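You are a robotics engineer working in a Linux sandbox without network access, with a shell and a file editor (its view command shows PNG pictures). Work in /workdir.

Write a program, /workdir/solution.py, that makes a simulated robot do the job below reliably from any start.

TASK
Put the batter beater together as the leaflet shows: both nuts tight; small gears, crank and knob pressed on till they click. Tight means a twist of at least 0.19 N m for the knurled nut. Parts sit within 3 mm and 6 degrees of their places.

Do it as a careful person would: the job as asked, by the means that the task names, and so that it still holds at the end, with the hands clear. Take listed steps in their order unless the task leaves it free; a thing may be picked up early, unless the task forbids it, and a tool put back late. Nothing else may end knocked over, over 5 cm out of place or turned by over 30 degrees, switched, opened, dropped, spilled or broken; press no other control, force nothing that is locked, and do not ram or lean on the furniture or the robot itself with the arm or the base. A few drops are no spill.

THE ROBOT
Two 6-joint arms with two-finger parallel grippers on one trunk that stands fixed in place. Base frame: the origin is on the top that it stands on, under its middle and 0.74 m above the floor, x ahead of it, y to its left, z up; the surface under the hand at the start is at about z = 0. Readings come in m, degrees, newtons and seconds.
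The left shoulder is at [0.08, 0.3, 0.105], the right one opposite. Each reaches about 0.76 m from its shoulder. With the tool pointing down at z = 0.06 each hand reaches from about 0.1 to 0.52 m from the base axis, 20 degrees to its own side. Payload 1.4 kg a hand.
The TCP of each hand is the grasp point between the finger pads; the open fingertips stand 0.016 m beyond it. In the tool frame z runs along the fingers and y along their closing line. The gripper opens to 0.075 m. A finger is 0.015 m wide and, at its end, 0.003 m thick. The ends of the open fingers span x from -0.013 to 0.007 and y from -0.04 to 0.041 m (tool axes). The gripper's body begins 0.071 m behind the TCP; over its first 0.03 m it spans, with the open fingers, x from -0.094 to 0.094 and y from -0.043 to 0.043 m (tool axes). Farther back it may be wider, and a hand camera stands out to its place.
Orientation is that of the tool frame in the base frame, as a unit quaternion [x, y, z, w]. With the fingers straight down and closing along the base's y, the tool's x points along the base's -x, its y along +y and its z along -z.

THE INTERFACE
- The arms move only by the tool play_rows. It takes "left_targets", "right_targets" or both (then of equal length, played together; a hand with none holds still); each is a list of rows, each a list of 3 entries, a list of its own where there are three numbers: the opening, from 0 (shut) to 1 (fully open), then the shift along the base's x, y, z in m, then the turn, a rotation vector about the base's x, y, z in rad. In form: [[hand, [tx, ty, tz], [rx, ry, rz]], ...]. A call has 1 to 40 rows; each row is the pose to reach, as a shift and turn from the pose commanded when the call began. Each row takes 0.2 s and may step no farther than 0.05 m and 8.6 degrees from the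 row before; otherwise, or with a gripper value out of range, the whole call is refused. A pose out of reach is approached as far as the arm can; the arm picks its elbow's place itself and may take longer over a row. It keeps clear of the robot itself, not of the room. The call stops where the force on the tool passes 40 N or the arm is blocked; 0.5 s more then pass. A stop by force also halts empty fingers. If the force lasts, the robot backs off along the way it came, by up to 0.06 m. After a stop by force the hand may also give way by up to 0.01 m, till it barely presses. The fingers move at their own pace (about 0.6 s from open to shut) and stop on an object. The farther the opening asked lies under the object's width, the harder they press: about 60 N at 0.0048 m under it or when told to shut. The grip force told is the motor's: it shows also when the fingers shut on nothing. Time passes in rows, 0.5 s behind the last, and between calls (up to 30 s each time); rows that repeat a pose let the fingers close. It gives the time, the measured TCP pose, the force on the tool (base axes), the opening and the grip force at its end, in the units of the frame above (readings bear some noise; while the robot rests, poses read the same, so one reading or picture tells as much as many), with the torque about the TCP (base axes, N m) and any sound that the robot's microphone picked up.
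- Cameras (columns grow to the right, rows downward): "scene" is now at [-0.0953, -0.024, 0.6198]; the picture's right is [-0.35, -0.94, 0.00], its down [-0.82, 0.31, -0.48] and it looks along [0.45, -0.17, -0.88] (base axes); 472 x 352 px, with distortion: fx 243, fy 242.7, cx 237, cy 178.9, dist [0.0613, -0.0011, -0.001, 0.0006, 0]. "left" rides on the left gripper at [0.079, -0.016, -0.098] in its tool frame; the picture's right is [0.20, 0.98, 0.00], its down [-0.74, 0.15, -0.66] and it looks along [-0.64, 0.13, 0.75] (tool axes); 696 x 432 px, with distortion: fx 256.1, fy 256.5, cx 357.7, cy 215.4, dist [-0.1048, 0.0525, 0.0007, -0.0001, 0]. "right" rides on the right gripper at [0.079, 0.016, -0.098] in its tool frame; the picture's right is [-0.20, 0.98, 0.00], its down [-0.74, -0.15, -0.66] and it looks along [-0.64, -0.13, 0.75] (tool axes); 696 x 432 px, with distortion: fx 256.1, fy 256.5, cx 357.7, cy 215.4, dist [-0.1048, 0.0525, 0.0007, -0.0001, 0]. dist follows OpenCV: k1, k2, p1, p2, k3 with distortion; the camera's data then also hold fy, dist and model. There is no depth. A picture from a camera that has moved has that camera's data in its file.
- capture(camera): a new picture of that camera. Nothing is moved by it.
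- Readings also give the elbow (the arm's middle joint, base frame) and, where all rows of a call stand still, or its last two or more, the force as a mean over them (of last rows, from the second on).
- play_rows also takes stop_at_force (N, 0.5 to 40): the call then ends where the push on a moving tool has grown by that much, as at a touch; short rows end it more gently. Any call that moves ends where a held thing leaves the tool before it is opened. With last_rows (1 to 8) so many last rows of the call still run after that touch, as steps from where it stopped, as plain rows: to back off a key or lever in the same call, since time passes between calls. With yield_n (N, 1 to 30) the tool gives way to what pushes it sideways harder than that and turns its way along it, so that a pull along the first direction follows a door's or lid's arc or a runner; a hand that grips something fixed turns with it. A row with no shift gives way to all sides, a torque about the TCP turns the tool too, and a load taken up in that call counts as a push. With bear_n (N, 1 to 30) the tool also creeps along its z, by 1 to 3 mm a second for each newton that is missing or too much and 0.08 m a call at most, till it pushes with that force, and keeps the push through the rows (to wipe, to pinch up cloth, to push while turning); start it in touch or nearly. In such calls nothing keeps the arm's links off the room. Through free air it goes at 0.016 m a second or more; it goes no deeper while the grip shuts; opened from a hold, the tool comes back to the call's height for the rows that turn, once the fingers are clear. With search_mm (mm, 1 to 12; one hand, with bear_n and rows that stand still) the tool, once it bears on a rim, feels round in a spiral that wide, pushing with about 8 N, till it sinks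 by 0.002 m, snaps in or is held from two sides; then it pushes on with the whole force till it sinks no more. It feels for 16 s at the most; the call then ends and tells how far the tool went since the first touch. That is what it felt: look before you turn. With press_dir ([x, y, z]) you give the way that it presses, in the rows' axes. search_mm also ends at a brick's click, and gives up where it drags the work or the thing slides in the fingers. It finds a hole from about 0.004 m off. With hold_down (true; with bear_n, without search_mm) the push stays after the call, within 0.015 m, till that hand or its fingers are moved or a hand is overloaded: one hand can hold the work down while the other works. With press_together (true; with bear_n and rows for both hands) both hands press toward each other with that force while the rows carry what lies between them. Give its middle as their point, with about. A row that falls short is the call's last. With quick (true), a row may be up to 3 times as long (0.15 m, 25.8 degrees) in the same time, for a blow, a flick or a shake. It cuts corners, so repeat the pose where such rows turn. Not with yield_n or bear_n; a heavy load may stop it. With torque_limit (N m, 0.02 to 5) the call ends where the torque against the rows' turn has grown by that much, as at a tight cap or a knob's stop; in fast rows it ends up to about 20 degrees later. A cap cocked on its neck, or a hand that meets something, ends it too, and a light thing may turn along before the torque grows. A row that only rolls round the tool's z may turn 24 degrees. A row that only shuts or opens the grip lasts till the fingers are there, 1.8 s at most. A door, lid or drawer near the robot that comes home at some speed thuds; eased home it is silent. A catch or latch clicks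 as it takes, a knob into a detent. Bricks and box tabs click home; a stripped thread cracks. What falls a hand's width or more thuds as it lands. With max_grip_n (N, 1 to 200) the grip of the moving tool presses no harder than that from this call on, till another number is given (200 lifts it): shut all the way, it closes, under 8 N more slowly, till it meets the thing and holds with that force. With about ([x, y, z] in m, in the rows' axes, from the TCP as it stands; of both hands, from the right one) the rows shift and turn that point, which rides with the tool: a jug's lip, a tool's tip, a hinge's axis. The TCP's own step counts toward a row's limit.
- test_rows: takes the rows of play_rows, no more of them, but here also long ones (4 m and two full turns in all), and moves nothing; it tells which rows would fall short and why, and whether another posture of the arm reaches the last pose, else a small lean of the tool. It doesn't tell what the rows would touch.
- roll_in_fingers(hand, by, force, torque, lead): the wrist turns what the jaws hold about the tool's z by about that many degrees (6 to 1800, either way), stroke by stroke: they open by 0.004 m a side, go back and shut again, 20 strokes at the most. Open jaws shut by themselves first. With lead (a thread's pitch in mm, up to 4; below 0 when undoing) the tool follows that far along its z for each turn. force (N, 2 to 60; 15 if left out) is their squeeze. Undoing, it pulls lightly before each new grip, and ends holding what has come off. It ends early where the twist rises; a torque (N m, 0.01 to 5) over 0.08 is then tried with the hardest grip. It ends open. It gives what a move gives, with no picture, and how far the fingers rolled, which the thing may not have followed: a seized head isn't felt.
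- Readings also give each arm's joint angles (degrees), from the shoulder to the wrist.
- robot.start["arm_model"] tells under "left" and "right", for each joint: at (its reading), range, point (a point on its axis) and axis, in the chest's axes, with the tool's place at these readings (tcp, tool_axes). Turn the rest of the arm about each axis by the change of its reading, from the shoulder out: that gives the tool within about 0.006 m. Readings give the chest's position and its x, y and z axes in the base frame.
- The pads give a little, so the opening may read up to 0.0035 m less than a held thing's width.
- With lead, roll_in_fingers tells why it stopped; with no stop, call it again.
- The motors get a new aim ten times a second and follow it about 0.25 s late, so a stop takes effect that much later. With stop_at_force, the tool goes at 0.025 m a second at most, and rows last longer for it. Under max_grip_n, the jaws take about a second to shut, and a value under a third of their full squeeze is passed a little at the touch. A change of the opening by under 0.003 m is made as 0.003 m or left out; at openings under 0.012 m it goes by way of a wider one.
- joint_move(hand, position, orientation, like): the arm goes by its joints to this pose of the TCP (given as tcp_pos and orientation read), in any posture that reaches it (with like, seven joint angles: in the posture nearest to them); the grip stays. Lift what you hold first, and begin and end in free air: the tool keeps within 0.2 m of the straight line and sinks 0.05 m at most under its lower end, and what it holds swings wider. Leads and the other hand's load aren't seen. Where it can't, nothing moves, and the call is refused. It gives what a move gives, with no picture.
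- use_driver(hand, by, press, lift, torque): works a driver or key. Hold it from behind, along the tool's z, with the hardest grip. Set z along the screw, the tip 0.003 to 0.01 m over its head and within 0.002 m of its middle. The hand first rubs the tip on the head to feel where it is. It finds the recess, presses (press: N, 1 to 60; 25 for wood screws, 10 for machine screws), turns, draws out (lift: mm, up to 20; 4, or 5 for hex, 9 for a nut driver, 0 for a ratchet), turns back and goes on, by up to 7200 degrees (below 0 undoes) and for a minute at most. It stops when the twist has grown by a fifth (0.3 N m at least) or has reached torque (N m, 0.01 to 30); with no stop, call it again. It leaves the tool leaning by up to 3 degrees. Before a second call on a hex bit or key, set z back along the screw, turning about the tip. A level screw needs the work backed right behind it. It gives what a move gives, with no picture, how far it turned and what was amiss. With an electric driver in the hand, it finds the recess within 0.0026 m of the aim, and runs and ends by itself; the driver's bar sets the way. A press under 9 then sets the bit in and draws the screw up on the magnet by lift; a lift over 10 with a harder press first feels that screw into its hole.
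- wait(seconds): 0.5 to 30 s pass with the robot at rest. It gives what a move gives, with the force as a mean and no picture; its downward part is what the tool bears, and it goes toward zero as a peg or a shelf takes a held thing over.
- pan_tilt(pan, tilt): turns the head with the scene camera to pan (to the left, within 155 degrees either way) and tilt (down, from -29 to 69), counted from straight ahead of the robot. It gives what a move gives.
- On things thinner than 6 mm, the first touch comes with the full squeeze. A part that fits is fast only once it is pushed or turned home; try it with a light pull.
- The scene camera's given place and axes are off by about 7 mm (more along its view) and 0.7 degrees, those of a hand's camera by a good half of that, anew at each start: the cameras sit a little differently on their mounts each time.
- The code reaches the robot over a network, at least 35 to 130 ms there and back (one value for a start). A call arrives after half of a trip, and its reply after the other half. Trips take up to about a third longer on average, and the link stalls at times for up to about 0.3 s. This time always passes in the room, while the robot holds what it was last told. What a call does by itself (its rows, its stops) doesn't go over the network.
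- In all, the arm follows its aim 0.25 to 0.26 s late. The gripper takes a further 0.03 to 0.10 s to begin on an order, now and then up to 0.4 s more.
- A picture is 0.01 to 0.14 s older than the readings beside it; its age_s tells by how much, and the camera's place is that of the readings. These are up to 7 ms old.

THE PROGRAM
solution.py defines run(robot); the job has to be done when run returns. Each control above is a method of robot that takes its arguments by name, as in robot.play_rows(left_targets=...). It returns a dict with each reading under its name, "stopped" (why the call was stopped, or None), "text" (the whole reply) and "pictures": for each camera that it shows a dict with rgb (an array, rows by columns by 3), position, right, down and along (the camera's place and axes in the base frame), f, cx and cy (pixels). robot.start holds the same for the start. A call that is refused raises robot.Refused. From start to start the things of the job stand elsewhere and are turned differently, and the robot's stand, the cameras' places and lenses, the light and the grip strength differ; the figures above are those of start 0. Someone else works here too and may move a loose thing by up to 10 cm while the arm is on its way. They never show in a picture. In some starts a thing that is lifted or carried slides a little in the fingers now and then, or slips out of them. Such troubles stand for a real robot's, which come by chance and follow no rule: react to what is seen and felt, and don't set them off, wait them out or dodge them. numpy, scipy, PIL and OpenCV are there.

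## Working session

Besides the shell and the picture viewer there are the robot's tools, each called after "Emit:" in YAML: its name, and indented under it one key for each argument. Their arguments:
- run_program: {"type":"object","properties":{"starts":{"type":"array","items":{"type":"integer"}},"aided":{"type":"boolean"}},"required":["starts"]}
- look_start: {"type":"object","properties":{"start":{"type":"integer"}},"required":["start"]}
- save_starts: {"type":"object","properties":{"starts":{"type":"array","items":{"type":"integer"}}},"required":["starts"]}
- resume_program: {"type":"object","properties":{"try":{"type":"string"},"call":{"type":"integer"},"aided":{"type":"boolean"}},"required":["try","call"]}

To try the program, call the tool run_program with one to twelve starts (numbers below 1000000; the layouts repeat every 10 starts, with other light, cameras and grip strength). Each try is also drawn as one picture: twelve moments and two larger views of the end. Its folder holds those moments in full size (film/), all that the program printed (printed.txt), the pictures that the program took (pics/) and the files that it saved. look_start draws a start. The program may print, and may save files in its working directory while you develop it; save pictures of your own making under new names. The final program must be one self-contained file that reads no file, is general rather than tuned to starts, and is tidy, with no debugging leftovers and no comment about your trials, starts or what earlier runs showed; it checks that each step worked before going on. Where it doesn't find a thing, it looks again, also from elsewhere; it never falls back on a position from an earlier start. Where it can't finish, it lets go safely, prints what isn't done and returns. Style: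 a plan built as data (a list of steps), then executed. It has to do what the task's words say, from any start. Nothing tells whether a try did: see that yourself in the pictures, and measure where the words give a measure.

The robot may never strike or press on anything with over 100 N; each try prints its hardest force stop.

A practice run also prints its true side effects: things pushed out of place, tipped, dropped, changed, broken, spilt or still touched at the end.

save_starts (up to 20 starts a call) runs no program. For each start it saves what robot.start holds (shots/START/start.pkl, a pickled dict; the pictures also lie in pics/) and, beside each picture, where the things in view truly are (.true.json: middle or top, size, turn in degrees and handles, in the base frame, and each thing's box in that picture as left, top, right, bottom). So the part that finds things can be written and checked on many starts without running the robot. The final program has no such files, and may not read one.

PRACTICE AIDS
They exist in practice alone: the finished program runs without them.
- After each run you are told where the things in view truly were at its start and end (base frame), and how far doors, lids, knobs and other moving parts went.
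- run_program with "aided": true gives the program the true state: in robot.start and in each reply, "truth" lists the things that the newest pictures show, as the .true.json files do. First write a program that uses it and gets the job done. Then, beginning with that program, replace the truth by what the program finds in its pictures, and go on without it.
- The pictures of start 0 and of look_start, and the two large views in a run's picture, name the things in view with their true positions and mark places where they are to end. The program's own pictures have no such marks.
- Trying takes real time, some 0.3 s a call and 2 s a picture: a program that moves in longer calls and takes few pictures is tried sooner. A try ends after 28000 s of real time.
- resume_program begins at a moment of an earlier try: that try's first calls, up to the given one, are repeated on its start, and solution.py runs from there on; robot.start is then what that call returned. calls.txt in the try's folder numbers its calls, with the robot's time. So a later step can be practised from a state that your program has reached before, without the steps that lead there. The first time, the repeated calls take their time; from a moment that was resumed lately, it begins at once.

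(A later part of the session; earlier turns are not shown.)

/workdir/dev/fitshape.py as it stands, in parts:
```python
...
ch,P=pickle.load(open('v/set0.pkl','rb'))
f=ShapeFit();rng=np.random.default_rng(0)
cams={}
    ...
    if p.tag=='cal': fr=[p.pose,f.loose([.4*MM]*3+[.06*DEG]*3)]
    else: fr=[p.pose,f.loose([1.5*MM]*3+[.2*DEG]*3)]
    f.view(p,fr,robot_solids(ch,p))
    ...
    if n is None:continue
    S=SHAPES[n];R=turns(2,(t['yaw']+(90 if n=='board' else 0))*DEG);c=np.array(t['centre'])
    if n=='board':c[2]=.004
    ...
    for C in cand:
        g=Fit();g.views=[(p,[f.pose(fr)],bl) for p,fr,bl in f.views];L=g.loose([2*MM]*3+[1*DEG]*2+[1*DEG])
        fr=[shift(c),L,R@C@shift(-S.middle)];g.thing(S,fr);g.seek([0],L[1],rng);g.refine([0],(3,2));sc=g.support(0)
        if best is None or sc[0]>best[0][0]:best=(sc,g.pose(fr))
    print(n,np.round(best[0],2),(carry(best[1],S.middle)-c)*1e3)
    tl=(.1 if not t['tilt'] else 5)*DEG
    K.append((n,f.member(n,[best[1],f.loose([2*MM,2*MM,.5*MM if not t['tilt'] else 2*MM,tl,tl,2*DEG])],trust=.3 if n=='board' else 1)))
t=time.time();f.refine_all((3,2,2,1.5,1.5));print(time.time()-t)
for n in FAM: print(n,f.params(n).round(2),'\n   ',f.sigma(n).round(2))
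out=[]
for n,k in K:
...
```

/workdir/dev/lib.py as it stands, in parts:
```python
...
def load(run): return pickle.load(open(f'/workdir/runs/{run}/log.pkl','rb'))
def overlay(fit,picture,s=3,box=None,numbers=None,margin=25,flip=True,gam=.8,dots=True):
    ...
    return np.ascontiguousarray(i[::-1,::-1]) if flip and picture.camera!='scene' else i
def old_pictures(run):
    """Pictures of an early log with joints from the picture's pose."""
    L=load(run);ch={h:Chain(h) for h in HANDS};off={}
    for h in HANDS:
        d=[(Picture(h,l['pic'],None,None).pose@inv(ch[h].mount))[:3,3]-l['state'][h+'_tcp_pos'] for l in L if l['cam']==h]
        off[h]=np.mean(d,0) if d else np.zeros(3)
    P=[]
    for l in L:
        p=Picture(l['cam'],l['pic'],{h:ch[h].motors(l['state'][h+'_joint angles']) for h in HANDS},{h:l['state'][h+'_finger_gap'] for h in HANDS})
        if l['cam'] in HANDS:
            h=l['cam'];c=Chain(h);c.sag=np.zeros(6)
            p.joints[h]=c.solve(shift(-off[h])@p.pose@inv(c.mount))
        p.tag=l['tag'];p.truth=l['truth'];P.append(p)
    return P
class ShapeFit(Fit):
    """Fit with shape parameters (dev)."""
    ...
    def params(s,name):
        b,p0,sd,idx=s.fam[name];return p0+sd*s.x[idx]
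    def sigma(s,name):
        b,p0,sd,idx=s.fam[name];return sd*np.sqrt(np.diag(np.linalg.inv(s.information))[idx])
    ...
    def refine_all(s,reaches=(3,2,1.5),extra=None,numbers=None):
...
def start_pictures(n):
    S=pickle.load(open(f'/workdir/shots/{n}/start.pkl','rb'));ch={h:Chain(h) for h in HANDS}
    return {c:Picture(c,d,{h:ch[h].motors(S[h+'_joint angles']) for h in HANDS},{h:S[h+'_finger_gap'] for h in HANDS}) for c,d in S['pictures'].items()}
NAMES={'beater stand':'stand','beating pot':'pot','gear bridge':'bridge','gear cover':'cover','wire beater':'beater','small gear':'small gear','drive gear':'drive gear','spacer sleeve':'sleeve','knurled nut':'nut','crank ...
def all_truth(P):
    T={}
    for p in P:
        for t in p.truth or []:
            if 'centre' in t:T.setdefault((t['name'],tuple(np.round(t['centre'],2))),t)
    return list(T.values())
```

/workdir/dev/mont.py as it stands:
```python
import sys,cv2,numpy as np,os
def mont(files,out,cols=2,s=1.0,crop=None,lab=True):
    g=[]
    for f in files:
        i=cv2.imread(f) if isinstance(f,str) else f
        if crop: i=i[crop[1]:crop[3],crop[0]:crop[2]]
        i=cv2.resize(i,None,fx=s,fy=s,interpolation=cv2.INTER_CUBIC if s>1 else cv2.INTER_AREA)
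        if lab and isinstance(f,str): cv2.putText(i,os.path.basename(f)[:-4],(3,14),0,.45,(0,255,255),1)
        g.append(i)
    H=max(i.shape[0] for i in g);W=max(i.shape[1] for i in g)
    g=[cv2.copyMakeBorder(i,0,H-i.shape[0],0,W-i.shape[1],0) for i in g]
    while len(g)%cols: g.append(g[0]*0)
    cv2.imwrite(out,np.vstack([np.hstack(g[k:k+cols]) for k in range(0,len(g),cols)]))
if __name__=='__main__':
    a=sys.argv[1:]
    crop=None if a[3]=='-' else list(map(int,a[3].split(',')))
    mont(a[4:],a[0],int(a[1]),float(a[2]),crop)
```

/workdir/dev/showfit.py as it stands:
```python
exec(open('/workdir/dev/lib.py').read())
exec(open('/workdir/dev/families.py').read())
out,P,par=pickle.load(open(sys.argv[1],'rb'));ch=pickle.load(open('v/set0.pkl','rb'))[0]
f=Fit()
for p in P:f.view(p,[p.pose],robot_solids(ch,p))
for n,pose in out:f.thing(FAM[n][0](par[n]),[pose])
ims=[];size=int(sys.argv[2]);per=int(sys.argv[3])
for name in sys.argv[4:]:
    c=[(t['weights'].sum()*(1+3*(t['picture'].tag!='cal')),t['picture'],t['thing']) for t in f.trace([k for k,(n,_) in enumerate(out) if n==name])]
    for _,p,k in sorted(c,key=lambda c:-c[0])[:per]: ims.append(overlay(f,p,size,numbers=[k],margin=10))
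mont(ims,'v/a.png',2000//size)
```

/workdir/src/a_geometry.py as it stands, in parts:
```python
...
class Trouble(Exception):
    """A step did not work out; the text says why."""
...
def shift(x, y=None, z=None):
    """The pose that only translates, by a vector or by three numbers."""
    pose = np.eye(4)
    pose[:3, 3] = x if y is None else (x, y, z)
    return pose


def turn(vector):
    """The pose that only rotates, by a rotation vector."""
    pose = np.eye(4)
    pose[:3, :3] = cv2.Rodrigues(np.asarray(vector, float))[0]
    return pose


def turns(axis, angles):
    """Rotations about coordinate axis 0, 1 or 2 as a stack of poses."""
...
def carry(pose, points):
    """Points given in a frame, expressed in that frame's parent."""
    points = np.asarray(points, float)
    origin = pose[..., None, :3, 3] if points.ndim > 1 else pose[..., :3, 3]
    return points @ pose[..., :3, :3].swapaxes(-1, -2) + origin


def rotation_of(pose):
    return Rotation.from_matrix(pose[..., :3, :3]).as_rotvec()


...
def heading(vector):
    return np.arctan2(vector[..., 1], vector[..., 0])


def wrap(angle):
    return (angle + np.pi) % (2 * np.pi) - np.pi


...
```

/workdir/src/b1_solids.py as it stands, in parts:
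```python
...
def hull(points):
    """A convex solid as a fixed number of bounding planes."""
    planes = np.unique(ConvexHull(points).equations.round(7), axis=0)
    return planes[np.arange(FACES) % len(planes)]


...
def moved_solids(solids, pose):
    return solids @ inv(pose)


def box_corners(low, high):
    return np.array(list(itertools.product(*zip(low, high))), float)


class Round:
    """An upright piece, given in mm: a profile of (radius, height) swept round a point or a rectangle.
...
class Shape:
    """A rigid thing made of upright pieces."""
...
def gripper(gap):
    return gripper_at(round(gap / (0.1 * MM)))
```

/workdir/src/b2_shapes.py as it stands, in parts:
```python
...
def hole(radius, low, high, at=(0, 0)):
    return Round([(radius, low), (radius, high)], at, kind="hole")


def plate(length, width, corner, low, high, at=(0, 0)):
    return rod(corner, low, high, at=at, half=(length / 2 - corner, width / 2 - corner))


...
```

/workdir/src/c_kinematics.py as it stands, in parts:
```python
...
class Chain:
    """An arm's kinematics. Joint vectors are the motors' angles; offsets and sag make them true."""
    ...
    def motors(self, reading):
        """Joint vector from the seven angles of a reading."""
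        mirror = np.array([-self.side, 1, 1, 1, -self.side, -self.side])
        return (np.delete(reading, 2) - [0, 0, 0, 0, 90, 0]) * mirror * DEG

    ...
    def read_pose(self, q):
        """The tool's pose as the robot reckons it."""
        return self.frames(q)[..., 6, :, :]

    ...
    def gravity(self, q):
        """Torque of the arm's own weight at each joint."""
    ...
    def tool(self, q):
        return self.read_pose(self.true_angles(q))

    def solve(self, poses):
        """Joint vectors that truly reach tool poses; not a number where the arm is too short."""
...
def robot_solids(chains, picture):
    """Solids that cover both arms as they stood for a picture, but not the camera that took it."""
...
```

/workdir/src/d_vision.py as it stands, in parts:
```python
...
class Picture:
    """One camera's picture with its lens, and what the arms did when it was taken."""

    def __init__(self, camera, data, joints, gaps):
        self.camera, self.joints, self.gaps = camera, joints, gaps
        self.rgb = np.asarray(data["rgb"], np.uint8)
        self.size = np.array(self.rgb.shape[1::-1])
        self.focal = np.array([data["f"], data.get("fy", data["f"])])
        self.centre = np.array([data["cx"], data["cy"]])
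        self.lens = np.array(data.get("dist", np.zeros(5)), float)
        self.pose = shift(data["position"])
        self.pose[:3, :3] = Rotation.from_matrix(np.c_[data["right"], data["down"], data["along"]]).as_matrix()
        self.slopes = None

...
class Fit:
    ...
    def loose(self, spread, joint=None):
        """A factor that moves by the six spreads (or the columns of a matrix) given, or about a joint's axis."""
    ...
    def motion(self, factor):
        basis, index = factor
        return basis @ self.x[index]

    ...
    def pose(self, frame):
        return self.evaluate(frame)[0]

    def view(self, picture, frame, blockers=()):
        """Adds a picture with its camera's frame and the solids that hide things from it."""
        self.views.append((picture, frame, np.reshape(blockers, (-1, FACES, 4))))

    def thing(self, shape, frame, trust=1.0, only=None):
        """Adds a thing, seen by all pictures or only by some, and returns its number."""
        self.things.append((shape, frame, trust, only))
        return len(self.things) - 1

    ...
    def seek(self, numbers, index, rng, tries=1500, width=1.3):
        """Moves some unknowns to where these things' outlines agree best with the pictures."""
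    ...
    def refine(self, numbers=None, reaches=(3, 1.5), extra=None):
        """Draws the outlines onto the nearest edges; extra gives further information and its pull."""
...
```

View /workdir/v/b.png

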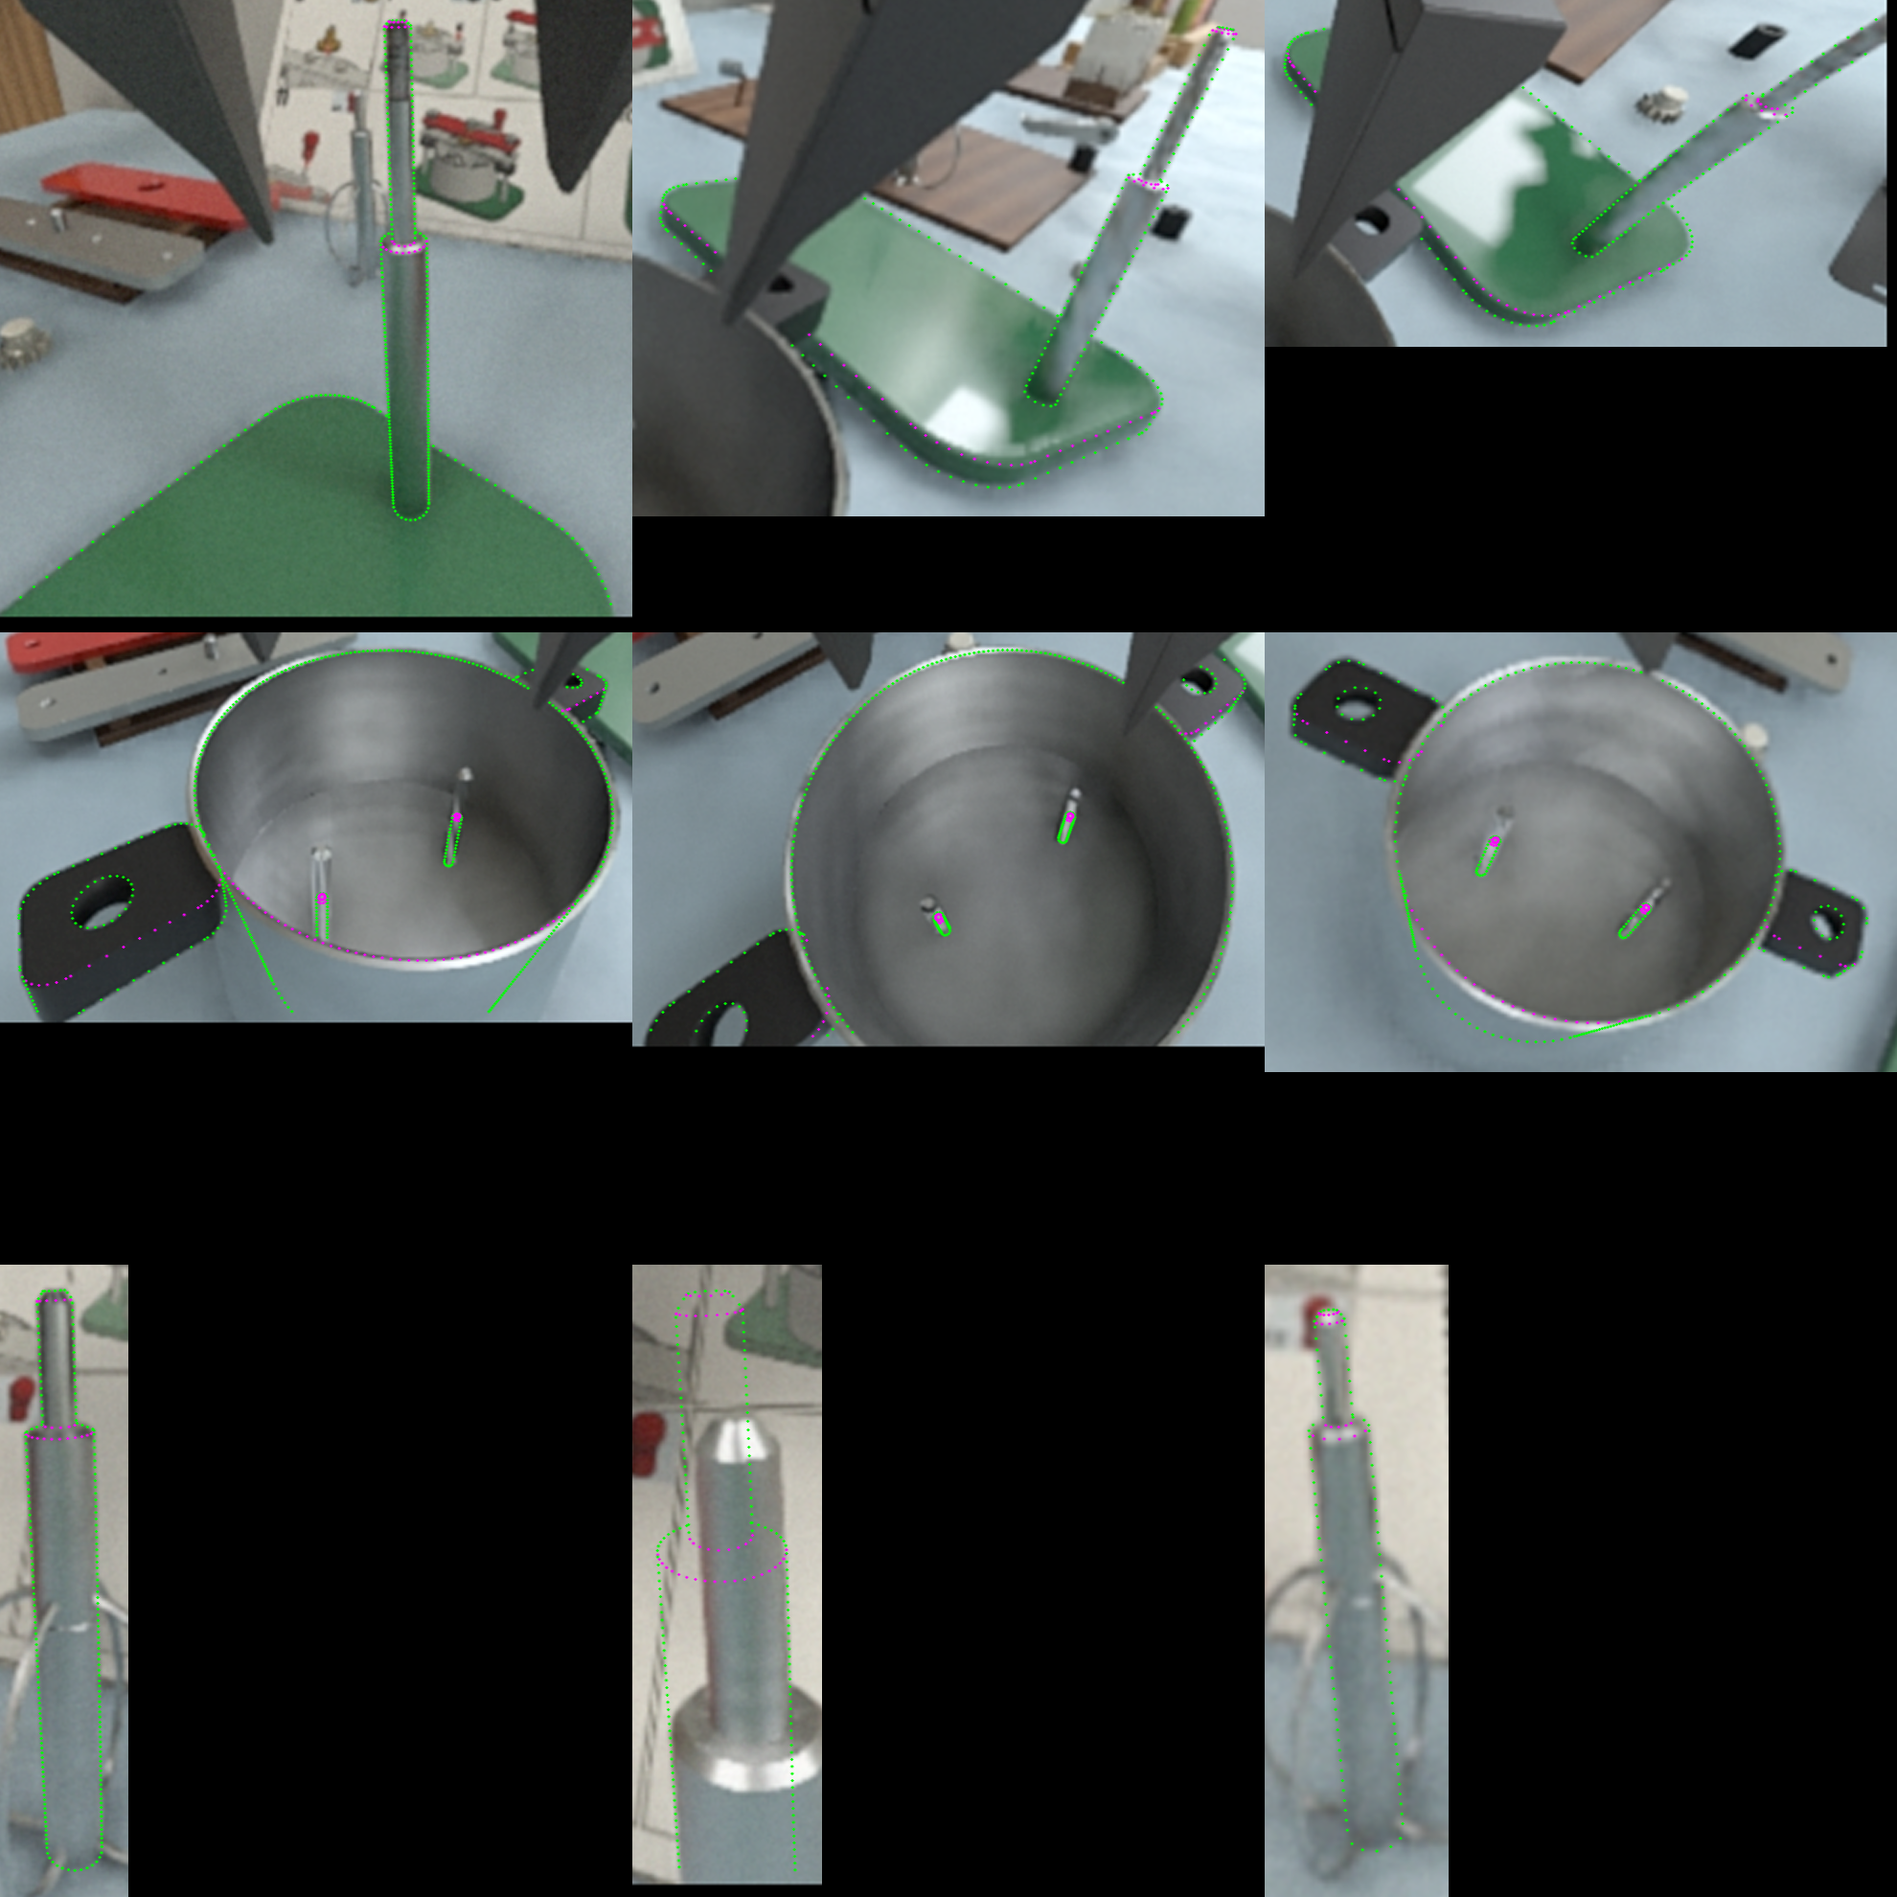

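```bash
cd /workdir && cat > dev/families.py <<'EOF'
FAM={
'stand':(lambda p:Shape(Round([(p[2],0),(p[2],p[3]-p[9]),(p[2]-p[9],p[3])],half=(p[0]/2-p[2],p[1]/2-p[2])),*(Round([(p[5],p[3]),(p[5],p[6]-1),(p[5]-1,p[6]),(p[7],p[6]),(p[7],p[8]-2),(p[7]-1.2,p[8])],(s*p[4],0)) for s in(1,-1))),[230,135,30,12,92.5,5.8,110,2.85,164,1.5],[.3,.3,1,1,1,.3,2,.3,.5,.7]),
'pot':(lambda p:Shape(Round([(p[0],0),(p[0],p[3]-2),(p[2],p[3]-1),(p[1],p[3])],kind='wall'),*(Round([(p[4],3),(p[4],p[5]-2.5),(p[4]-1.4,p[5])],at=(s*p[6],0)) for s in(1,-1)),*(plate(46,p[7],p[8],p[9],p[10],(s*p[11],0)) for s in(1,-1)),*(hole(p[12],p[9],p[10],(s*p[13],0)) for s in(1,-1))),[67,66,68,85,2.8,55,32.5,28,8,68,81,85,6.4,92.5],[1,1,.5,.5,.5,4,1,1,2,2,2,.5,1,1]),
'beater':(lambda p:Shape(Round([(p[0],0),(p[0],p[1]-1),(p[0]-1,p[1]),(p[2],p[1]),(p[2],p[3]-2.5),(p[2]-1.4,p[3])])),[5.8,91,2.85,114],[.5,1,.3,.5]),
'bridge':(lambda p:Shape(plate(p[0],p[1],p[2],0,p[3]),Round([(p[4],p[3]),(p[4],p[5]-2),(p[4]-1.5,p[5])]),*(hole(p[6],0,p[3],(s*p[7],0)) for s in(1,-1)),*(hole(p[8],0,p[3],(s*p[9],0)) for s in(1,-1))),[212,44,12,8,3.8,23,3.3,92.5,3.3,32.5],[.3,.3,1,1,.5,.5,.7,1,.7,1]),
'small gear':(lambda p:Shape(Round([(p[0],0),(p[0],p[1]),(p[2],p[1]),(p[2],p[3]-.6),(p[2]-.6,p[3])])),[8.5,7,7.5,18.5],[1,2,1,.4]),
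'drive gear':(lambda p:Shape(Round([(p[0],0),(p[0],p[1]),(p[2],p[1]),(p[2],p[3]-1.5),(p[2]-1.5,p[3]),(p[4],p[3]),(p[4],p[5]-1),(p[4]-1,p[5])])),[19,7,8.75,36,3.9,45],[1,1,1,1,.5,.4]),
'sleeve':(lambda p:Shape(rod(p[0],0,p[1]),hole(p[2],0,p[1])),[7.5,21,4],[.4,.4,1]),
'cover':(lambda p:Shape(plate(p[0],p[1],p[2],0,p[3]),hole(p[4],0,p[3]),*(hole(p[5],0,p[3],(s*p[6],0)) for s in(1,-1))),[212,50,12,8,9,3.7,92.5],[.3,.3,1,.4,1,.7,1]),
'nut':(lambda p:Shape(rod(p[0],0,p[1],.8),hole(p[2],0,p[1])),[12,12,3.3],[.4,.4,.7]),
'crank':(lambda p:Shape(rod(p[0],0,p[1]),plate(p[2],p[3],p[4],0,p[5],(p[6],0)),rod(p[7],p[5],p[8],.8,at=(p[9],0)),Round([(p[10],0),(p[10],.1)],kind='hole')),[10.6,13.4,62,14,6,11,35.3,2.9,30,58,4.3],[.4,1,2,1,2,1,1,.5,.5,1,1]),
'knob':(lambda p:Shape(Round([(p[0],0),(p[1],p[2]),(p[3],23),(p[4],29),(p[5],34),(p[6],37.8),(3,39)]),Round([(p[7],0),(p[7],.1)],kind='hole')),[9,8.7,19.6,11.2,12.6,12,8,3.5],[1,1,2,1,.5,1,1,1]),
'board':(lambda p:Shape(plate(p[0],p[1],1,0,p[2])),[280,210,8],[.5,.5,.5]),
}
EOF
cat > dev/anchor.py <<'EOF'
exec(open('/workdir/dev/lib.py').read())
exec(open('/workdir/dev/families.py').read())
n0=int(sys.argv[1])
P=[p for p in old_pictures(f'004_start{n0}') if p.tag in('cal','rep')]
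ch=pickle.load(open(f'v/cal_004_start{n0}.pkl','rb'))[0]
R,C,_,cnt,_=pickle.load(open(f'v/ba_004_start{n0}.pkl','rb'))
for p,r,c in zip(P,R,C):p.pose=shift(c);p.pose[:3,:3]=r
use=[p for p,n in zip(P,cnt) if n>100 and p.tag=='cal'][::2]
# start from the calibrated frame
A=np.array([(ch[p.camera].tool(p.joints[p.camera])@ch[p.camera].mount)[:3,3] for p in use]);B=np.array([p.pose[:3,3] for p in use])
def sim(A,B):
    a=A-A.mean(0);b=B-B.mean(0);r=Rotation.align_vectors(a,b)[0];s=(a*r.apply(b)).sum()/(b*b).sum();return r.as_matrix(),s,A.mean(0)-s*r.apply(B.mean(0))
def apply(S):
    for p in P:
        T=np.eye(4);T[:3,:3]=S[0]@p.pose[:3,:3];T[:3,3]=S[1]*S[0]@p.pose[:3,3]+S[2];p.pose=T
apply(sim(A,B));rng=np.random.default_rng(0);BL={p:robot_solids(ch,p) for p in use}
TR=[t for t in all_truth(P) if t['name'] in NAMES and not t['tilt']]
for it in range(2):
    f=Fit()
    for p in use:f.view(p,[p.pose],BL[p])
    A=[];B=[]
    for t in TR:
        n=NAMES[t['name']];S=FAM[n][0](FAM[n][1]);c=np.array(t['centre'])
        g=Fit();g.views=f.views;L=g.loose([(4,1)[it]*MM]*3+[.5*DEG]*2+[.7*DEG]);fr=[shift(c),L,turns(2,t['yaw']*DEG)@shift(0,0,-S.height/2)]
        g.thing(S,fr);g.seek([0],L[1],rng);g.refine([0],(2,1.5));A.append(c);B.append(carry(g.pose(fr),[0,0,S.height/2]))
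    A=np.array(A);B=np.array(B);S=sim(A,B);print(S[1],(A-S[1]*B@S[0].T-S[2]).std(0)*1e3,Rotation.from_matrix(S[0]).as_rotvec()/DEG,(A-B).mean(0)*1e3);apply(S)
L=[l for l in load(f'004_start{n0}') if l['tag'] in('cal','rep')];out=[]
for p,n,l in zip(P,cnt,L):
    h=p.camera;c=Chain(h);c.sag=np.zeros(6);T=shift(l['cmd'][h][0]);T[:3,:3]=l['cmd'][h][1]
    out.append((h,p.joints[h],c.solve(T),p.pose,n))
pickle.dump(out,open(f'v/anch{n0}.pkl','wb'))
EOF
python3 dev/anchor.py 0 & python3 dev/anchor.py 3; wait
```

```text
1.0002619608321783 [6.335 4.395 4.636] [ 0.498 -0.066  0.487] [5.888 6.238 1.02 ]
1.0012805146177064 [3.284 2.038 1.646] [-0.051 -0.635  0.34 ] [1.063 0.908 0.284]
0.9993102276198155 [0.319 0.502 1.09 ] [ 0.144 -0.757  0.056] [6.61  2.291 3.611]
0.9997657729284033 [0.313 0.433 1.072] [-0.008 -0.015  0.   ] [0.025 0.036 0.028]
```

```bash
cd /workdir && python3 - <<'EOF'
s=open('dev/anchor.py').read()
s=s.replace("for it in range(2):","""f=Fit();L=f.loose([6*MM]*3+[.7*DEG]*3)
for p in use[::3]:f.view(p,[p.pose],BL[p])
for t in TR:
    n=NAMES[t['name']];S=FAM[n][0](FAM[n][1]);f.thing(S,[shift(.35,0,0),L,shift(-.35,0,0),shift(t['centre'])@turns(2,t['yaw']*DEG)@shift(0,0,-S.height/2)])
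f.seek(range(len(TR)),L[1],rng,6000);f.refine(None,(5,3,2));G=inv(f.pose(f.things[0][1][:3]));print(f.motion(L)*np.r_[[1e3]*3,[1/DEG]*3]);apply((G[:3,:3],1,G[:3,3]))
for it in (1,1):""")
open('dev/anchor.py','w').write(s)
EOF
python3 dev/anchor.py 0 > v/o0 & python3 dev/anchor.py 3 > v/o3; wait; cat v/o0 v/o3
cat > dev/fitk4.py <<'EOF'
exec(open('/workdir/dev/lib.py').read())
from scipy.optimize import least_squares
HE=pickle.load(open('v/handeye.pkl','rb'))
D={}
for n in(0,3):
    A=pickle.load(open(f'v/anch{n}.pkl','rb'))
    for h in HANDS:
        a=[x for x in A if x[0]==h and x[4]>60];D[n,h]=tuple(np.array([x[k] for x in a]) for k in(1,2,3))
def T6(v):return shift(v[:3]*MM)@turn(v[3:]*DEG)
# per arm: off6 mount6 base6 sag6 gain6 back6 ; links 5x6
def model(x,key):
    q,cmd,pose=D[key];c=Chain(key[1]);g=c.gravity(q)
    ang=q+(x[:6]+(SAG/DEG+x[18:24])*g+x[24:30]*(q-q.mean(0))-x[30:36]*np.tanh((cmd-q)/(.1*DEG)))*DEG
    P=c.base@T6(x[12:18])
    for j in range(6):P=P@turns(JOINT_AXES[j],ang[:,j])@LINKS[j]@(T6(x[36+6*j:42+6*j]) if j<5 else np.eye(4))
    P=P@c.mount@T6(x[6:12])
    return np.c_[(P[:,:3,3]-pose[:,:3,3])*1e3,rotation_of(P@inv(pose))/DEG]
def fit(key,base=0,sag=0,gain=0,back=0,link=0,show=False):
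    sd=np.r_[[2.5]*6,[4]*3,[.4]*3,np.array([5,5,5,.3,.3,.01])*base,np.array([0,.05,.1,.3,.4,0])*sag,[.5*gain]*6,[.1*back]*6,([1*link]*3+[.1*link]*3)*5]
    s=least_squares(lambda z:np.r_[(model(z*sd,key)/([.5]*3+[.1]*3)).ravel(),z],np.zeros(len(sd)),max_nfev=5);x=s.x*sd
    if show:print(x.reshape(-1,6)[:6 if not link else 11].round(2))
    return np.sqrt((model(x,key)**2).mean(0)).round(2)
for kw in(dict(),dict(sag=1),dict(base=1),dict(base=1,sag=1),dict(base=1,sag=1,back=1),dict(base=1,sag=1,back=1,gain=1),dict(base=1,sag=1,back=1,gain=1,link=1)):
    print(kw,*[fit(k,**kw) for k in D])
for k in D:print(k);fit(k,1,1,1,1,show=True)
EOF
python3 dev/fitk4.py
```

```text
[-6.949 -2.028 -2.948 -0.157  0.858 -0.126]
0.999466982739101 [0.319 0.493 1.042] [-0.001  0.068 -0.063] [-0.286  0.275  1.043]
0.9996846484575678 [0.313 0.445 1.071] [-0.015  0.016 -0.005] [-0.026  0.084  0.138]
[-8.287 -8.223 -1.46  -0.057  1.445 -1.666]
1.000956314043086 [0.356 0.384 1.024] [0.023 0.25  0.038] [ 0.068 -0.284  0.79 ]
1.000218406293931 [0.33  0.376 1.043] [-0.009  0.032  0.001] [-0.009  0.017  0.026]
{} [0.9  0.95 1.27 0.27 0.21 0.2 ] [1.32 1.26 1.23 0.26 0.15 0.15] [2.39 1.9  2.11 0.39 0.3  0.31] [2.26 2.87 2.68 0.45 0.31 0.21]
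{'sag': 1} [0.91 0.96 1.27 0.26 0.18 0.2 ] [1.36 1.27 1.01 0.24 0.16 0.16] [2.07 2.19 1.64 0.37 0.29 0.32] [2.   3.02 1.98 0.44 0.31 0.23]
{'base': 1} [0.76 0.69 0.64 0.09 0.09 0.16] [0.76 0.88 0.72 0.1  0.11 0.15] [0.91 0.7  0.62 0.08 0.09 0.16] [0.71 0.92 0.7  0.11 0.12 0.16]
{'base': 1, 'sag': 1} [0.75 0.67 0.64 0.09 0.09 0.16] [0.76 0.87 0.73 0.1  0.12 0.14] [0.88 0.68 0.6  0.08 0.09 0.16] [0.71 0.9  0.69 0.1  0.11 0.15]
{'base': 1, 'sag': 1, 'back': 1} [0.69 0.56 0.62 0.07 0.09 0.11] [0.64 0.71 0.66 0.08 0.11 0.12] [0.77 0.41 0.58 0.07 0.09 0.1 ] [0.62 0.66 0.62 0.09 0.1  0.1 ]
{'base': 1, 'sag': 1, 'back': 1, 'gain': 1} [0.68 0.56 0.61 0.07 0.08 0.11] [0.63 0.71 0.66 0.08 0.11 0.12] [0.76 0.41 0.57 0.06 0.09 0.1 ] [0.6  0.64 0.6  0.09 0.1  0.11]
{'base': 1, 'sag': 1, 'back': 1, 'gain': 1, 'link': 1} [0.64 0.54 0.59 0.07 0.08 0.1 ] [0.62 0.68 0.66 0.07 0.11 0.11] [0.68 0.38 0.51 0.06 0.08 0.09] [0.6  0.58 0.54 0.07 0.1  0.1 ]
(0, 'left')
[[ 0.11  0.33 -0.05  1.33  0.35 -2.12]
 [-2.07  3.03 -2.38 -0.44  0.29  0.24]
 [ 5.65  1.79 -0.99  0.25 -0.97  0.  ]
 [ 0.   -0.02 -0.04 -0.17 -0.   -0.  ]
 [-0.    0.16 -0.04 -0.19 -0.   -0.01]
 [ 0.12  0.03  0.02  0.04  0.03  0.06]]
(0, 'right')
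[[ 0.69 -0.23  0.45  0.78  2.2  -2.46]
 [ 6.37 -4.11 -1.92 -0.29  0.16 -0.14]
 [ 4.66  2.94 -1.67  0.12 -0.6   0.  ]
 [ 0.    0.01 -0.11  0.08  0.04  0.  ]
 [-0.05  0.06  0.03 -0.06 -0.05 -0.02]
 [ 0.12  0.05  0.03  0.04  0.08  0.04]]
(3, 'left')
[[ 0.49  0.4  -0.22 -0.6   1.43 -0.48]
 [-0.69  0.51 -3.4  -0.14  0.01  0.01]
 [-3.31  0.29 -2.44  0.13 -1.1   0.  ]
 [-0.   -0.03 -0.04 -0.18  0.13  0.  ]
 [ 0.01  0.28 -0.04 -0.11  0.07 -0.02]
 [ 0.15  0.01  0.01  0.01  0.02  0.02]]
(3, 'right')
[[ 0.05  0.48  0.14  3.38 -0.25 -0.61]
 [ 0.43  1.61  3.75  0.49  0.35  0.28]
 [14.46 -1.81 -4.26  0.   -1.19  0.  ]
 [-0.   -0.04 -0.04  0.05 -0.02  0.  ]
 [-0.03  0.26 -0.15 -0.01 -0.11 -0.02]
 [ 0.15  0.04  0.01 -0.01  0.05  0.03]]
```

```bash
cd /workdir
python3 - <<'EOF'
s=open('/workdir/dev/fitshape.py').read()
s=s.replace("f=ShapeFit();rng","""A=pickle.load(open('v/anch0.pkl','rb'));old=[p for p in old_pictures('004_start0') if p.tag in('cal','rep')]
pairs=[(p,a[3]) for p in P for o,a in zip(old,A) if p.tag=='cal' and a[4]>100 and np.allclose(o.joints[o.camera],p.joints[p.camera])]
G=[T@inv(p.pose) for p,T in pairs];G0=turn(np.mean([rotation_of(g) for g in G],0));G0[:3,3]=np.mean([T[:3,3]-carry(G0,p.pose[:3,3]) for p,T in pairs],0)
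for c in ch.values():c.base=G0@c.base
for p in P:p.pose=G0@p.pose
for p,T in pairs:p.pose=T
P=[p for k,p in enumerate(P) if k!=len(P)-9]
f=ShapeFit();rng""")
s=s.replace("g.loose([2*MM]*3+[1*DEG]*2+[1*DEG])","g.loose([.7*MM]*3+[(3 if t['tilt'] else .1)*DEG]*2+[.5*DEG])").replace("S=SHAPES[n]","S=FAM[n][0](FAM[n][1])")
s=s.replace("    print(n,np.round(best[0],2)","    #").replace("f.loose([1.5*MM]*3+[.2*DEG]*3)","f.loose([2*MM]*3+[.3*DEG]*3)").replace("f.refine_all((3,2,2,1.5,1.5))","f.refine_all((4,3,2,2,1.5))")
s=s.replace("print(n,f.params(n).round(2),'\\n   ',f.sigma(n).round(2))","print(n,f.params(n).round(2))")
open('/workdir/dev/fitshape.py','w').write(s)
EOF
(python3 dev/fitshape.py > v/o0 2>&1 &) 
cat > src/f_robot.py <<'EOF'


# ---------------------------------------------------------------- driving the robot

WIDEST = 0.075


class Arm:
    """One arm: where its motors are, where they were told to go, and what it holds."""

    def __init__(self, rig, hand):
        self.rig, self.hand, self.chain = rig, hand, Chain(hand)
        self.load, self.opening = None, 1.0
        self.read(rig.robot.start)
        self.aim = self.q
        camera = Picture(hand, rig.robot.start["pictures"][hand]).pose
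        self.nominal_mount = self.chain.mount
        self.camera_drift = carry(camera, inv(self.nominal_mount)[:3, 3]) - rig.robot.start[hand + "_tcp_pos"]

    def read(self, reply):
        rough = self.chain.motors(reply[self.hand + "_joint angles"])
        self.q = self.chain.sharpen(rough, reply[self.hand + "_tcp_pos"])
        self.gap = reply[self.hand + "_finger_gap"]
        self.force = np.array(reply[self.hand + "_contact_force"])

    @property
    def tool(self):
        return self.chain.tool(self.q)

    def rows_through(self, path, pace):
        """Joint vectors along a path, close enough together to be rows."""
        aims = [self.aim]
        for end in path:
            start = aims[-1]
            poses = self.chain.read_pose(np.linspace(start, end, 9))
            steps = np.linalg.norm(np.diff(poses[:, :3, 3], axis=0), axis=1) / 0.047
            swings = np.linalg.norm(rotation_of(inv(poses[:-1]) @ poses[1:]), axis=1) / (8.2 * DEG)
            count = 8 * max(steps.max(), swings.max(), np.abs(end - start).max() / (80 * DEG)) / pace
            aims += list(np.linspace(start, end, 2 + int(count))[1:])
        return aims[1:]

    def play(self, aims, openings=None, **options):
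        """Plays joint vectors as rows. Returns why that stopped early, if it did."""
        openings = [self.opening] * len(aims) if openings is None else openings
        for first in range(0, len(aims), 40):
            start, some = self.chain.read_pose(self.aim), slice(first, first + 40)
            rows = [[float(opening), (pose[:3, 3] - start[:3, 3]).tolist(), rotation_of(pose @ inv(start)).tolist()]
                    for opening, pose in zip(openings[some], self.chain.read_pose(np.array(aims[some])))]
            reply = self.rig.call("play_rows", **{self.hand + "_targets": rows}, **options)
            self.aim, self.opening = aims[some][-1], openings[some][-1]
            if reply["stopped"]:
                self.aim = self.q
                return reply["stopped"]
        return None

    def follow(self, path, pace=1.0):
        stopped = self.play(self.rows_through(path, pace))
        if stopped:
            raise Trouble(f"the {self.hand} arm was stopped: {stopped}")

    def set_gap(self, gap):
        self.play([self.aim] * 2, [np.clip(gap / WIDEST, 0, 1)] * 2)


class Rig:
    """The robot with its two arms and its cameras."""

    def __init__(self, robot):
        self.robot, self.text = robot, ""
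        self.arms = {hand: Arm(self, hand) for hand in HANDS}
        self.chains = {hand: arm.chain for hand, arm in self.arms.items()}

    def call(self, control, **arguments):
        try:
            reply = getattr(self.robot, control)(**arguments)
        except self.robot.Refused as refusal:
            raise Trouble(f"the robot refused {control}: {refusal}") from refusal
        self.text = reply["text"]
        for arm in self.arms.values():
            if arm.hand + "_tcp_pos" in reply:
                arm.read(reply)
        return reply

    def other(self, arm):
        return next(other for other in self.arms.values() if other is not arm)

    def capture(self, camera):
        picture = Picture(camera, self.call("capture", camera=camera)["pictures"][camera])
        if camera in HANDS:
            arm = self.arms[camera]
            arm.q = arm.chain.motors_for(shift(-arm.camera_drift) @ picture.pose @ inv(arm.nominal_mount))
        picture.joints = {hand: arm.q for hand, arm in self.arms.items()}
        picture.lags = {hand: arm.aim - arm.q for hand, arm in self.arms.items()}
        picture.gaps = {hand: arm.gap for hand, arm in self.arms.items()}
        return picture
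EOF
python3 - <<'EOF'
p='/workdir/src/d_vision.py';s=open(p).read()
s=s.replace('''    def __init__(self, camera, data, joints, gaps):
        self.camera, self.joints, self.gaps = camera, joints, gaps
''','''    def __init__(self, camera, data):
        self.camera, self.joints, self.lags, self.gaps = camera, {}, {}, {}
''');open(p,'w').write(s)
p='/workdir/dev/lib.py';s=open(p).read()
s=s.replace("def old_pictures","def Pic(c,d,j,g):\n    p=Picture(c,d);p.joints=j;p.gaps=g;p.lags={h:np.zeros(6) for h in HANDS};return p\ndef old_pictures").replace("Picture(h,l[","Pic(h,l[").replace("Picture(l[","Pic(l[").replace("c:Picture(c,d","c:Pic(c,d").replace("c.solve(shift(-off","c.motors_for(shift(-off")
open(p,'w').write(s)
EOF
sleep 100; cat v/o0
```

```text
Traceback (most recent call last):
  File "/workdir/dev/fitshape.py", line 4, in <module>
    A=pickle.load(open('v/anch0.pkl','rb'));old=[p for p in old_pictures('004_start0') if p.tag in('cal','rep')]
                                                            ~~~~~~~~~~~~^^^^^^^^^^^^^^
  File "<string>", line 27, in old_pictures
TypeError: Picture.__init__() takes 3 positional arguments but 5 were given
```

```bash
cd /workdir && cat > src/c_kinematics.py <<'EOF'


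# ---------------------------------------------------------------- kinematics

JOINT_AXES = (2, 1, 1, 1, 0, 2)
LINKS = (shift(0.02, 0, 0), shift(0, 0, 0.264), shift(-0.06, 0, 0.245), shift(0, 0, 0.074), np.eye(4),
         shift(0.044, 0, 0.1663))
LOWEST = np.array([-140, -88, 2, -88, -88, -118]) * DEG
HIGHEST = np.array([140, 118, 175, 88, 88, 118]) * DEG
STIFFNESS = np.array([80, 80, 80, 10, 10, 10.0])
FRICTION = np.array([0.2, 0.5, 0.45, 0.6, 0.45, 0.35]) * DEG
BACKLASH = np.array([0.13, 0.03, 0.02, 0.03, 0.04, 0.04]) * DEG
PLAY = np.array([0.07, 0.06, 0.06, 0.07, 0.08, 0.08]) * DEG
SAG = np.array([0, 0.03, 0.08, 0.2, 0.58, 0]) * DEG
MASSES = ((1.2, 1, (0, 0, 0.13)), (0.9, 2, (-0.04, 0, 0.17)), (0.45, 3, (0, 0, 0.06)), (0.9, 5, (0.01, 0, 0.056)))
CAMERA_TURN = {"left": (-34.35, -27.97, 74.72), "right": (-29.49, -36.25, 96.84)}
LIMBS = ((0, (-0.04, -0.04, -0.105), (0.055, 0.04, 0.04)), (1, (-0.036, -0.05, -0.03), (0.036, 0.05, 0.1)),
         (1, (-0.033, -0.04, 0.1), (0.033, 0.04, 0.3)), (2, (-0.095, -0.036, -0.03), (0.0, 0.036, 0.06)),
         (2, (-0.092, -0.036, 0.06), (-0.028, 0.036, 0.275)), (3, (-0.035, -0.036, -0.03), (0.06, 0.036, 0.11)))
CAMERA_BOXES = (((0.06, -0.034, -0.128), (0.1, 0.034, -0.084)), ((-0.01, -0.022, -0.15), (0.07, 0.022, -0.11)))


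def joint_frames(base, angles):
    """The frame of each joint, then the tool's."""
    pose, frames = base, []
    for joint, (axis, link) in enumerate(zip(JOINT_AXES, LINKS)):
        frames.append(pose @ turns(axis, angles[..., joint]))
        pose = frames[-1] @ link
    return np.stack(frames + [pose], axis=-3)


def joint_angles(base, poses):
    """The joint angles that reach tool poses; not a number where the arm is too short."""
    wrist = inv(base) @ poses @ inv(LINKS[5])
    swing = heading(wrist[..., :3, 3])
    wrist = turns(2, -swing) @ wrist
    pitch = np.arctan2(wrist[..., 0, 2], wrist[..., 2, 2]) % (2 * np.pi)
    lean = -np.arcsin(np.clip(wrist[..., 1, 2], -1, 1))
    roll = np.arctan2(wrist[..., 1, 0], wrist[..., 1, 1])
    out = wrist[..., 0, 3] - LINKS[0][0, 3] - LINKS[3][2, 3] * np.sin(pitch)
    up = wrist[..., 2, 3] - LINKS[3][2, 3] * np.cos(pitch)
    upper, fore = LINKS[1][2, 3], np.linalg.norm(LINKS[2][:3, 3])
    with np.errstate(invalid="ignore"):
        bend = np.arccos((out ** 2 + up ** 2 - upper ** 2 - fore ** 2) / (2 * upper * fore))
    shoulder = wrap(np.arctan2(out, up) - np.arctan2(fore * np.sin(bend), upper + fore * np.cos(bend)))
    elbow = bend - np.arctan2(LINKS[2][0, 3], LINKS[2][2, 3])
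    return np.stack([swing, shoulder, elbow, wrap(pitch - shoulder - elbow), lean, roll], axis=-1)


def jacobian(frames, point):
    """For each joint: the motion of a point that rides with the tool, and the tool's turn."""
    axes = frames[range(6), :3, JOINT_AXES]
    return np.hstack([np.cross(axes, point - frames[:6, :3, 3]), axes]).T


def gravity(q):
    """Torque of the arm's own weight at each joint."""
    frames = joint_frames(np.eye(4), q)
    torque = np.zeros(q.shape)
    for mass, link, middle in MASSES:
        middle = carry(frames[..., link, :, :], middle)
        for joint in range(1, link + 1):
            frame = frames[..., joint, :3, :]
            moment = np.cross(middle - frame[..., 3], -9.81 * mass * Z)
            torque[..., joint] += np.sum(moment * frame[..., JOINT_AXES[joint]], axis=-1)
    return torque


def slack(q):
    """Angle left to the nearest joint limit or to a straight elbow; negative where out of reach."""
    left = np.minimum(np.minimum(q - LOWEST, HIGHEST - q).min(axis=-1), (q[..., 2] - 24 * DEG) / 2)
    return np.nan_to_num(left, nan=-1.0)


class Chain:
    """An arm as the robot reckons it from its motors' angles q, and as it truly is."""

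    def __init__(self, hand):
        self.side = 1 if hand == "left" else -1
        self.base = self.read_base = shift(0.06, 0.3 * self.side, 0.105)
        self.mount = self.read_mount = turn(np.array(CAMERA_TURN[hand]) * DEG) @ shift(0, 0.00374, -0.1265)
        self.offsets, self.sag, self.trim = np.zeros(6), SAG, np.zeros(6)

    def motors(self, angles, place):
        """The motors' angles from a reading's seven rounded angles and its place of the tool."""
        q = (np.delete(angles, 2) - [0, 0, 0, 0, 90, 0]) * [-self.side, 1, 1, 1, -self.side, -self.side] * DEG
        frames = joint_frames(self.read_base, q)
        moves = jacobian(frames, frames[6, :3, 3])[:3]
        return q + moves.T @ np.linalg.solve(moves @ moves.T + 0.005 * np.eye(3), place - frames[6, :3, 3])

    def read_pose(self, q):
        return joint_frames(self.read_base, q)[..., 6, :, :]

    def true_angles(self, q, lag=0.0):
        return q + self.offsets + self.trim + self.sag * gravity(q) - BACKLASH * np.tanh(lag / (0.1 * DEG))

    def frames(self, q):
        return joint_frames(self.base, self.true_angles(q))

    def tool(self, q):
        return self.frames(q)[..., 6, :, :]

    def solve(self, poses):
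        """The motors' angles that truly reach tool poses."""
        q = joint_angles(self.base, poses) - self.offsets - self.trim
        return q - self.sag * gravity(q)


LIMB_SOLIDS = [(link, hull(box_corners(low, high))) for link, low, high in LIMBS]
CAMERA_SOLID = hull(box_corners((-0.016, -0.016, -0.03), (0.016, 0.016, -0.002)))


def robot_solids(chains, picture):
    """Solids that cover both arms as they stood for a picture, but not the camera that took it."""
    solids = []
    for hand, chain in chains.items():
        frames = chain.frames(picture.joints[hand])
        tool = picture.pose @ inv(chain.mount) if hand == picture.camera else frames[6]
        solids += list(moved_solids(gripper(picture.gaps[hand]).solids, tool))
        solids += [moved_solids(solid, frames[link]) for link, solid in LIMB_SOLIDS]
        if hand != picture.camera:
            solids.append(moved_solids(CAMERA_SOLID, tool @ chain.mount))
    return np.array(solids)
EOF
python3 - <<'EOF'
p='/workdir/src/f_robot.py';s=open(p).read()
s=s.replace('''        self.nominal_mount = self.chain.mount
''','').replace("inv(self.nominal_mount)","inv(self.chain.read_mount)")
s=s.replace('''        rough = self.chain.motors(reply[self.hand + "_joint angles"])
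        self.q = self.chain.sharpen(rough, reply[self.hand + "_tcp_pos"])
''','''        self.q = self.chain.motors(reply[self.hand + "_joint angles"], reply[self.hand + "_tcp_pos"])
''').replace("arm.chain.motors_for(shift(-arm.camera_drift) @ picture.pose @ inv(arm.nominal_mount))","joint_angles(arm.chain.read_base, shift(-arm.camera_drift) @ picture.pose @ inv(arm.chain.read_mount))")
open(p,'w').write(s)
p='/workdir/dev/lib.py';s=open(p).read()
s=s.replace("Picture(h,l['pic'],None,None)","Picture(h,l['pic'])").replace("Pic(h,l['pic'],None,None)","Picture(h,l['pic'])")
s=s.replace("motors(l['state'][h+'_joint angles'])","motors(l['state'][h+'_joint angles'],l['state'][h+'_tcp_pos'])").replace("motors(S[h+'_joint angles'])","motors(S[h+'_joint angles'],S[h+'_tcp_pos'])")
s=s.replace("p.joints[h]=c.motors_for(shift(-off[h])@p.pose@inv(c.mount))","p.joints[h]=joint_angles(c.base,shift(-off[h])@p.pose@inv(c.mount));T=shift(l['cmd'][h][0]);T[:3,:3]=l['cmd'][h][1];p.lags[h]=joint_angles(c.base,T)-p.joints[h]")
open(p,'w').write(s)
p='/workdir/dev/fitshape.py';s=open(p).read()
s=s.replace("A=pickle.load","for c in ch.values():c.trim=0\nA=pickle.load").replace("p.joints[p.camera])]","p.joints[p.camera],atol=1e-3)]");open(p,'w').write(s)
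EOF
python3 dev/fitshape.py
```

```text
72.13979315757751
stand [229.58 134.22  30.02  10.95  92.1    5.76 108.09   2.85 160.97   0.39]
pot [67.47 66.92 67.26 83.31  2.44 58.01 32.59 27.85  6.86 66.87 80.26 84.79  6.4  92.19]
beater [  5.86  90.88   2.92 113.48]
bridge [212.14  44.05  12.28   7.91   3.68  22.22   3.15  92.21   2.96  32.46]
small gear [11.56  3.59  7.31 17.53]
drive gear [18.76  7.65  8.92 35.99  3.96 45.16]
sleeve [ 7.6  20.73  4.12]
cover [211.78  49.89  12.74   6.88   8.99   3.65  92.41]
nut [12.2  11.55  3.08]
crank [10.72 13.13 63.32 13.93  6.21 11.04 34.24  1.65 29.96 56.68  4.28]
knob [ 6.38  9.91 21.3  10.76 12.89 12.19 10.12  2.47]
board [279.43 209.85   7.39]
stand [   0.68 7681.12] [ 0.264 -0.14   0.004] [-0.003 -0.004  1.   ]
pot [   0.52 6033.6 ] [0.245 0.104 0.001] [-0.002 -0.001  1.   ]
bridge [   0.65 5831.01] [0.433 0.105 0.017] [-0.011 -0.002  1.   ]
drive gear [   0.46 1134.2 ] [ 0.395 -0.526 -0.001] [-0.004 -0.001  1.   ]
cover [   0.64 4625.39] [0.509 0.105 0.018] [-0.003 -0.003  1.   ]
beater [  0.4  972.98] [ 0.314 -0.293  0.007] [-0.005 -0.001  1.   ]
sleeve [  0.69 236.44] [ 0.175 -0.394 -0.001] [-0. -0.  1.]
beater [   0.47 2913.82] [ 0.491 -0.085  0.   ] [-0.003 -0.004  1.   ]
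sleeve [  0.58 448.89] [ 0.242 -0.448  0.007] [-0.    -0.001  1.   ]
crank [  0.46 786.82] [ 0.251 -0.572  0.01 ] [ 0.562 -0.827  0.001]
knob [  0.53 701.71] [ 0.484 -0.503  0.002] [ 0.915 -0.196  0.352]
small gear [   0.46 1200.99] [0.36  0.044 0.   ] [-0. -0.  1.]
nut [  0.68 595.57] [ 0.417 -0.375  0.008] [-0.001  0.     1.   ]
small gear [  0.51 408.94] [ 0.189 -0.277 -0.   ] [-0. -0.  1.]
nut [  0.59 803.9 ] [ 0.545 -0.412  0.   ] [ 0. -0.  1.]
board [  0.79 901.51] [ 0.373 -0.368 -0.   ] [ 0.    -0.007  1.   ]
```

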